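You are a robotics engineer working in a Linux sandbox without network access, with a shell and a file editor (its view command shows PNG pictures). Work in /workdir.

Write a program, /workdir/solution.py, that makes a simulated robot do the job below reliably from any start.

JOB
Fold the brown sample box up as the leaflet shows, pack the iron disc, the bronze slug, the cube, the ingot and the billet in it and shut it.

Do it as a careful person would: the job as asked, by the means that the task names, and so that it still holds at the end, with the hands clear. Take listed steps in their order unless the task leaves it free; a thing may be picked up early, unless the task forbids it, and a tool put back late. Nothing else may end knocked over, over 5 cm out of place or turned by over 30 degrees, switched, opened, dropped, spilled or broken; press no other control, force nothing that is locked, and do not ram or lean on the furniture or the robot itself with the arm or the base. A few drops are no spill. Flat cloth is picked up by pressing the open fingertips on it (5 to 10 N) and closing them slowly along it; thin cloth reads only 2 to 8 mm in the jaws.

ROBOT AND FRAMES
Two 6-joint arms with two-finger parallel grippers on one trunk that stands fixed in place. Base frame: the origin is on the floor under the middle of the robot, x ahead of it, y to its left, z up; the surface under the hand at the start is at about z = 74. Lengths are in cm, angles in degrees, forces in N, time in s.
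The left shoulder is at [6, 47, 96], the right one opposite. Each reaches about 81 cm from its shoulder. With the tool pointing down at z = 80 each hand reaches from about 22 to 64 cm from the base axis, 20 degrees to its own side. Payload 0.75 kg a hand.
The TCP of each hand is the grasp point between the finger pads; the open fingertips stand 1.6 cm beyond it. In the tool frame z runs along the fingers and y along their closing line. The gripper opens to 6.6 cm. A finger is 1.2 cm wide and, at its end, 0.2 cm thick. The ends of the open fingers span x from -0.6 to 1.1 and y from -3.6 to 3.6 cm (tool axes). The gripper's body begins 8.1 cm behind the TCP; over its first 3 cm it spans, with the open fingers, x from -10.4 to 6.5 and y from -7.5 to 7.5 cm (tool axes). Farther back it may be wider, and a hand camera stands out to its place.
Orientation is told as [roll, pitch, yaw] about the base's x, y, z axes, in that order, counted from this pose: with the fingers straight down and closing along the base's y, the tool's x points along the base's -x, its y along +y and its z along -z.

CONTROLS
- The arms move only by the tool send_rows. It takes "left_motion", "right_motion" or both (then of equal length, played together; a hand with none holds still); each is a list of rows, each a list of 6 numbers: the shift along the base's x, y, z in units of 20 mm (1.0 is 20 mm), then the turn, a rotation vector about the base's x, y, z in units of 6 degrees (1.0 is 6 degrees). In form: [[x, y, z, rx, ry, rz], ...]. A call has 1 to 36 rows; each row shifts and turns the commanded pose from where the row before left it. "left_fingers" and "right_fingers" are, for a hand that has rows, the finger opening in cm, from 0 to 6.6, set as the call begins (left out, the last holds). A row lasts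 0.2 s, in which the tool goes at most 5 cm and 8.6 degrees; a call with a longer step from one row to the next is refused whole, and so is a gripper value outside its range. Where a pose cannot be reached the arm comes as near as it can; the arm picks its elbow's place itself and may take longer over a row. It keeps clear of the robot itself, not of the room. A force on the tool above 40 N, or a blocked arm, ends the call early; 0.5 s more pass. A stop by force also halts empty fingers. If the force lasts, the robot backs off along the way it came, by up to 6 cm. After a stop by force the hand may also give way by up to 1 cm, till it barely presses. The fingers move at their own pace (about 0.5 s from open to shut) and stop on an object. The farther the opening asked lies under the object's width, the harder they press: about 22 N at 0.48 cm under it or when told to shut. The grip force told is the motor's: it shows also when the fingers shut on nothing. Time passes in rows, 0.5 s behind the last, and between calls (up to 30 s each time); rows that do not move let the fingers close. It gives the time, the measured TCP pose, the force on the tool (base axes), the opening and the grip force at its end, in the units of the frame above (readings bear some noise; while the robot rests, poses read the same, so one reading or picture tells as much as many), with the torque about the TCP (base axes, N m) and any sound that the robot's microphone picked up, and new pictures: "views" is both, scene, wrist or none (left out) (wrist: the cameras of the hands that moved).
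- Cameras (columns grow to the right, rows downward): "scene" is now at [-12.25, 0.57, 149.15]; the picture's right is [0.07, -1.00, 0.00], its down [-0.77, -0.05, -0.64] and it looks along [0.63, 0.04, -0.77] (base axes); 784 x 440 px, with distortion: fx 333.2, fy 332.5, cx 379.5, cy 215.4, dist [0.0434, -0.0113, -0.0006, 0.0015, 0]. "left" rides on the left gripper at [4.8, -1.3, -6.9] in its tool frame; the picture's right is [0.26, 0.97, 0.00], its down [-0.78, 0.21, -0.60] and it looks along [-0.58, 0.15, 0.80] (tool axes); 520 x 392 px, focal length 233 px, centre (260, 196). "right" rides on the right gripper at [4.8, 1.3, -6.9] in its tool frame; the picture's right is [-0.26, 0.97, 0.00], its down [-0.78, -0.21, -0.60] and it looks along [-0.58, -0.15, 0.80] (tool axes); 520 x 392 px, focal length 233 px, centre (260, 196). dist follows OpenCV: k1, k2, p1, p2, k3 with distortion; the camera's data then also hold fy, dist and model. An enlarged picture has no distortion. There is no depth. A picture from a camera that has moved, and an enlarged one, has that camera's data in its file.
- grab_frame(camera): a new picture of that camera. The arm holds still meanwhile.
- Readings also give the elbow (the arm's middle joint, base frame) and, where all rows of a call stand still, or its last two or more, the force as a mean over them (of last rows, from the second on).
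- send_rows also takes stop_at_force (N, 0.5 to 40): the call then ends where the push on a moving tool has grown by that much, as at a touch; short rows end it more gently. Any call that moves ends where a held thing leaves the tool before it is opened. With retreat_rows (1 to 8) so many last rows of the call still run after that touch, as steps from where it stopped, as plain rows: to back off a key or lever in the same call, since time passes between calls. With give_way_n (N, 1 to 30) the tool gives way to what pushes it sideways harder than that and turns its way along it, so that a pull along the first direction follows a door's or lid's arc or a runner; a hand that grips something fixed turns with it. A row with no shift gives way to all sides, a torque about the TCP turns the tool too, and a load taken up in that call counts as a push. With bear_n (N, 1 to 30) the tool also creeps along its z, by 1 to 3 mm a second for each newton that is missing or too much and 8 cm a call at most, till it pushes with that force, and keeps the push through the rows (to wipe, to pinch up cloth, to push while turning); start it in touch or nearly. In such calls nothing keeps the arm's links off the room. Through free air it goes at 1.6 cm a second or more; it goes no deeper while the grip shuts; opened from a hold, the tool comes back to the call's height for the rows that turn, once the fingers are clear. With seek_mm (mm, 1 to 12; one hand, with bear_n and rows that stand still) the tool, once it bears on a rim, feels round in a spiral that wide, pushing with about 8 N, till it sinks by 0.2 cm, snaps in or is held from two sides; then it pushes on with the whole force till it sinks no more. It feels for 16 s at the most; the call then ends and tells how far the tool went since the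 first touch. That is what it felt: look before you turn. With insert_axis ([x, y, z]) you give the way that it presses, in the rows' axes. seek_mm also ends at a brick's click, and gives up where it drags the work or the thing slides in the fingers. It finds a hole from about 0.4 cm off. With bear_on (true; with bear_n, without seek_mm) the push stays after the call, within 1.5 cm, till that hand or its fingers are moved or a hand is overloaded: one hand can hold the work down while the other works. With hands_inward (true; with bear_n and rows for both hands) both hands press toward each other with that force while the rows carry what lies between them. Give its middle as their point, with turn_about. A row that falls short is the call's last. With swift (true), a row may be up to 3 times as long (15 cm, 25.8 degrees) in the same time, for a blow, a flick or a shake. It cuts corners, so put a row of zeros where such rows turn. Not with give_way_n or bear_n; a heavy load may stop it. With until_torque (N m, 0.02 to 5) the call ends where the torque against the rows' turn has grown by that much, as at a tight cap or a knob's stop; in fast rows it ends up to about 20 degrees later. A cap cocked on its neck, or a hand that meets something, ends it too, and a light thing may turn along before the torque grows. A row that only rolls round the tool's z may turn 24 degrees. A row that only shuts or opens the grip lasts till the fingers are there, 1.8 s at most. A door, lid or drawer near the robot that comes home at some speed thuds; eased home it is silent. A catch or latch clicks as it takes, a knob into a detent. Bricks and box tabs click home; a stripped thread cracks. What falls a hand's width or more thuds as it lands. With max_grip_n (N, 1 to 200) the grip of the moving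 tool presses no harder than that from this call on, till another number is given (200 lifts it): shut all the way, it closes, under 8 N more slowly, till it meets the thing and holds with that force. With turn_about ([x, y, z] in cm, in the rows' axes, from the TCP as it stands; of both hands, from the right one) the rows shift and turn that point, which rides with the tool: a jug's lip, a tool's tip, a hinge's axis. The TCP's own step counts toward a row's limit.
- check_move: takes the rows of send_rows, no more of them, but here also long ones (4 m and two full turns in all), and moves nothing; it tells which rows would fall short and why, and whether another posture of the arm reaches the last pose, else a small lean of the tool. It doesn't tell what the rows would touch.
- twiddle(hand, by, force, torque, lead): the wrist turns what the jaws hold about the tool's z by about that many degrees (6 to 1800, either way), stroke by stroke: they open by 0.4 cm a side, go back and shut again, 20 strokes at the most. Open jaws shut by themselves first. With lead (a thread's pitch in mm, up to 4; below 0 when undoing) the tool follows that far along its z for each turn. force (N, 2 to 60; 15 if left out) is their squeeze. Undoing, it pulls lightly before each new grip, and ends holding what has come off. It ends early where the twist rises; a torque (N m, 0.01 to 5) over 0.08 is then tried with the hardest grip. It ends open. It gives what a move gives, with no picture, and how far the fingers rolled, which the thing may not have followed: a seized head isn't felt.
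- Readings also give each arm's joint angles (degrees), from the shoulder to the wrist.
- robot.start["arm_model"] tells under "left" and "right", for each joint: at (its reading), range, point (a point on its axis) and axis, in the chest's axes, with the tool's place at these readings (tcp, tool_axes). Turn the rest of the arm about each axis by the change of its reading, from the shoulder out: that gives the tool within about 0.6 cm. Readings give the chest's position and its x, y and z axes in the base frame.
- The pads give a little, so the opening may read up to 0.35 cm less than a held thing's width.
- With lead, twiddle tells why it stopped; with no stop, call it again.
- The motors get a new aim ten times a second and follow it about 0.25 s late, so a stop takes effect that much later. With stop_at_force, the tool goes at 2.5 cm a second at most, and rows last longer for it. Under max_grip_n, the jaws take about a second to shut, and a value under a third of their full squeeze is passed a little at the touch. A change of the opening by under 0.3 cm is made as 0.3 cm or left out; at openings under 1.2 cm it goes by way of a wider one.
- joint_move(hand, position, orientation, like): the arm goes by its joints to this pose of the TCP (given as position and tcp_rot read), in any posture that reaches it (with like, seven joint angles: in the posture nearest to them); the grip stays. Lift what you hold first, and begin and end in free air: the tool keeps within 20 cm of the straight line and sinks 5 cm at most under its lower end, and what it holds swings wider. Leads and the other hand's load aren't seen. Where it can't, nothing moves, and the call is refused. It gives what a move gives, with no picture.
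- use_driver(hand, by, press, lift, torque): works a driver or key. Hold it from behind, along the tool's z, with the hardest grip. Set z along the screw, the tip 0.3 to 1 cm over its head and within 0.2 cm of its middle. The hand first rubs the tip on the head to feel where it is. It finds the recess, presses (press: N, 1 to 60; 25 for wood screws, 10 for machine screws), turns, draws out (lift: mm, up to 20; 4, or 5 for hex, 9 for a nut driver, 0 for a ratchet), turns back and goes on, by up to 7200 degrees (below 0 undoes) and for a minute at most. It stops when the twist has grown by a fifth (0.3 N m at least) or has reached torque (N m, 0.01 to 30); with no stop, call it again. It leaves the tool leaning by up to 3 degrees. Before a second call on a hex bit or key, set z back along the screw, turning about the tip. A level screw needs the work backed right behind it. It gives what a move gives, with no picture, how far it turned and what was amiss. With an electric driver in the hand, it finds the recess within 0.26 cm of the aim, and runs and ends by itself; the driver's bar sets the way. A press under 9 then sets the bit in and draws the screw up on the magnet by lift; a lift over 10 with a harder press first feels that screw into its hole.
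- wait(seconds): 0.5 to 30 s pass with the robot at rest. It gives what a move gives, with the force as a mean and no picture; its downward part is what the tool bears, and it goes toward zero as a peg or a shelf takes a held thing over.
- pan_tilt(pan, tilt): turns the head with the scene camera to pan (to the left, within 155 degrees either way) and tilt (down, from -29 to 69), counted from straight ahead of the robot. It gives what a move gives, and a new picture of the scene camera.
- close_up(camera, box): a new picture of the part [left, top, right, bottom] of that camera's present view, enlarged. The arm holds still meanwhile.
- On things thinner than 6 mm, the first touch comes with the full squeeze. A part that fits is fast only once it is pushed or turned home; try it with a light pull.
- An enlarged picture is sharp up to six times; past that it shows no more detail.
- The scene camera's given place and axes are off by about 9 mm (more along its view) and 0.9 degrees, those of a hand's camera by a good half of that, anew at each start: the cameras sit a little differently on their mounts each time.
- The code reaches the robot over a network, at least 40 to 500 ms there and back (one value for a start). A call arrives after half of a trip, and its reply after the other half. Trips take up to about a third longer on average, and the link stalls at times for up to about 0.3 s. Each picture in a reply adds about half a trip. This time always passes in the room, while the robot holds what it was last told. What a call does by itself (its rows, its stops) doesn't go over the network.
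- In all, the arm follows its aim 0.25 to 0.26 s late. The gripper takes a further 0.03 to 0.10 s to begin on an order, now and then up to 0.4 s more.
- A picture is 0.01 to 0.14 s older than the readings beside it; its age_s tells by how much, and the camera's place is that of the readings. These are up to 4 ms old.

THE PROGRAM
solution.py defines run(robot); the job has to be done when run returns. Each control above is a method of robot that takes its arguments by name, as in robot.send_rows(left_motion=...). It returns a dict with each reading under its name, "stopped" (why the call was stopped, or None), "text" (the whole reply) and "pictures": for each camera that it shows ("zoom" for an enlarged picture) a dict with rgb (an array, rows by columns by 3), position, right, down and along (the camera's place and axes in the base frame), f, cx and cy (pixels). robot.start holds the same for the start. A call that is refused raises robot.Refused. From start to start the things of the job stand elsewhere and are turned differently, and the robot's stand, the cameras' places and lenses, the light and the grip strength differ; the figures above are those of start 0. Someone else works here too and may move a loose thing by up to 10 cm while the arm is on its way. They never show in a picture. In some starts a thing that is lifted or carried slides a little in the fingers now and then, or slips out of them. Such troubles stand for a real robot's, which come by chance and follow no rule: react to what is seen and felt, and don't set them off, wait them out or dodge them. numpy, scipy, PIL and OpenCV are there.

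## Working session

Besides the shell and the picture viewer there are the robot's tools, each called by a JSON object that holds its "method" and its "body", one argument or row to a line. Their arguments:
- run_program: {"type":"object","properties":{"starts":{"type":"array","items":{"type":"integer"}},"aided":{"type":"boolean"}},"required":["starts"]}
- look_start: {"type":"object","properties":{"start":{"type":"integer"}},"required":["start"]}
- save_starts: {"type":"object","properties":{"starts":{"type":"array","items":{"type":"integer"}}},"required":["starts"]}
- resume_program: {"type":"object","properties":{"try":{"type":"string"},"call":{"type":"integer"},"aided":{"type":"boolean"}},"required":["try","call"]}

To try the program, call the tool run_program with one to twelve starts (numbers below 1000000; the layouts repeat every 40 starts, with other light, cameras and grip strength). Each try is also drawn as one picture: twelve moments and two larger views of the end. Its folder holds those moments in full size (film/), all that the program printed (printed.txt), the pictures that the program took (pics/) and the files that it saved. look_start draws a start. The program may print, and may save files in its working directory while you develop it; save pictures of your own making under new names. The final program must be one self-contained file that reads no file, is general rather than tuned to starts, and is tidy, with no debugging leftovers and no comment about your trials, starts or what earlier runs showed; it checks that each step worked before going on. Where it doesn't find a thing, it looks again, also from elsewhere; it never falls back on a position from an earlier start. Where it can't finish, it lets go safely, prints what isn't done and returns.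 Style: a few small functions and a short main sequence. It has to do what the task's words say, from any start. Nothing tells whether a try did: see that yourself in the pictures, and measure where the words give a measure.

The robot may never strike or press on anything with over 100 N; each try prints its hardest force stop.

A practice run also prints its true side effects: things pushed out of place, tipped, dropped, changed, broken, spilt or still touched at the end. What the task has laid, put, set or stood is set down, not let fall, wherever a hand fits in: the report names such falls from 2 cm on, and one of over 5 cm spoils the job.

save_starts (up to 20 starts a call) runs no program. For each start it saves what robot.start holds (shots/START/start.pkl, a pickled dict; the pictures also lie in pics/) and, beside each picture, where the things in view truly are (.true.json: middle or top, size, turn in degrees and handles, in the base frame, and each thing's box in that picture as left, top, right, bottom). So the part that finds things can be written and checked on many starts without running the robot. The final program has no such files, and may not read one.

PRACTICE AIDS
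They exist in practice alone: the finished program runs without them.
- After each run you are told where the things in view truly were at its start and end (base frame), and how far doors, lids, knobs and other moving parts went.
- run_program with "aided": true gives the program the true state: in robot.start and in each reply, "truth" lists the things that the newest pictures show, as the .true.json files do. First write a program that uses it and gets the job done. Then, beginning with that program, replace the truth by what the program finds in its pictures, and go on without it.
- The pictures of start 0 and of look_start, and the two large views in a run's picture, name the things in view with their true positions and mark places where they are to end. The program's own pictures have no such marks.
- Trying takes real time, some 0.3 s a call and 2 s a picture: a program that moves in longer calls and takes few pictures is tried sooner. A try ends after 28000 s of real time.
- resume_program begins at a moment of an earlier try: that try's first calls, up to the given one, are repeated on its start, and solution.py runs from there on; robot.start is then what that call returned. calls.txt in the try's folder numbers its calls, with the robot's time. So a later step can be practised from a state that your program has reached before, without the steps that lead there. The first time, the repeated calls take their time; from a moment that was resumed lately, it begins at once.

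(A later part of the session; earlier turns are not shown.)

View /tmp/packed115.png

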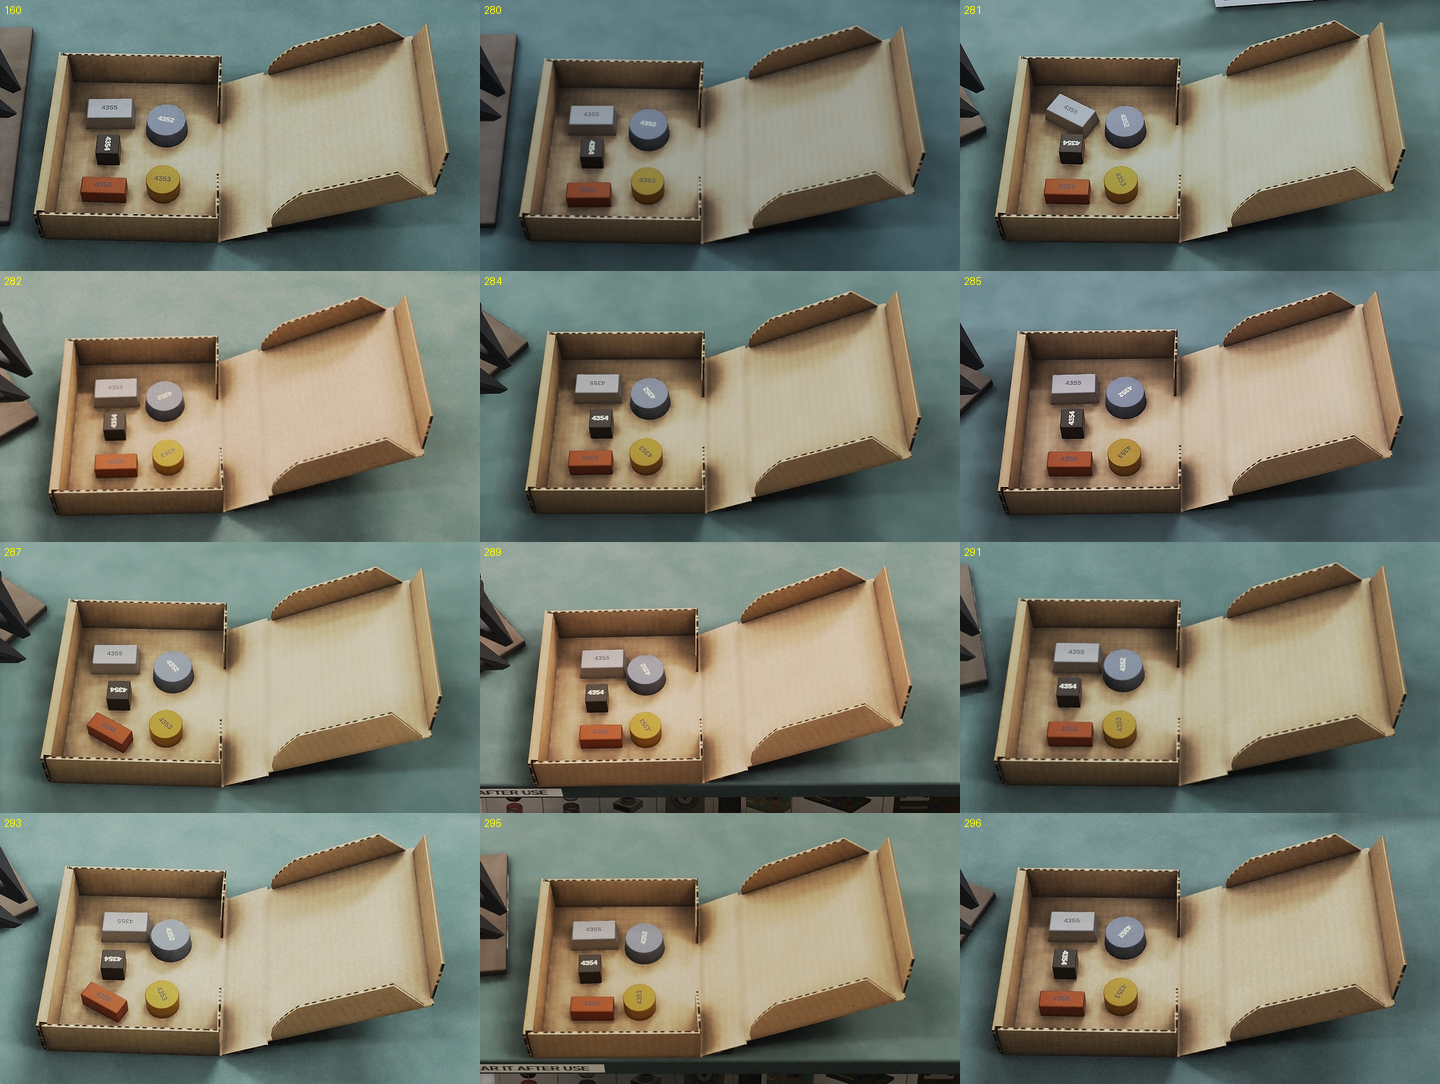

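View /tmp/end115.png

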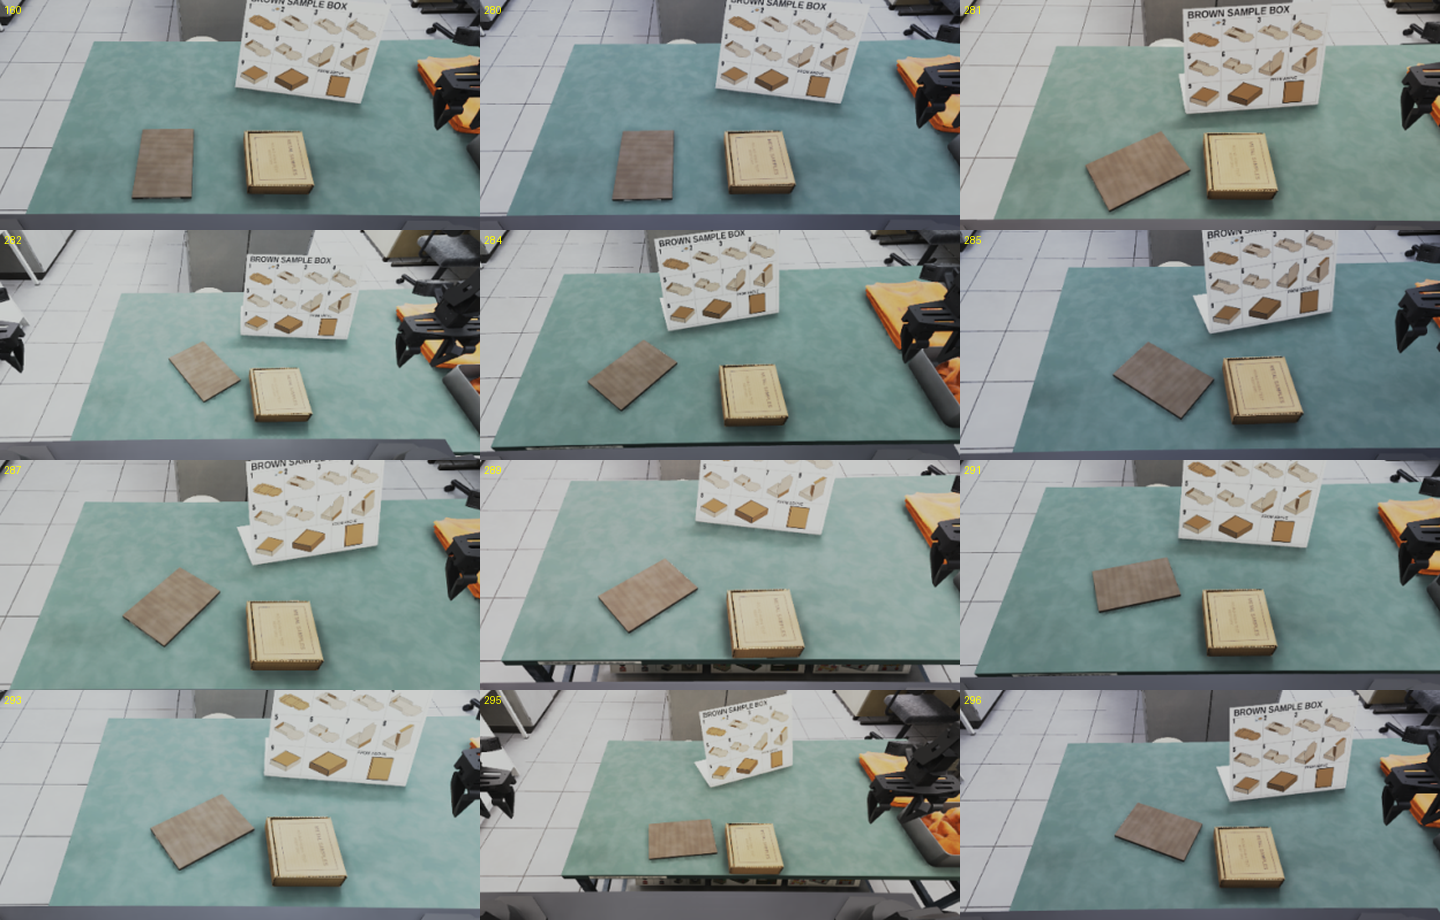

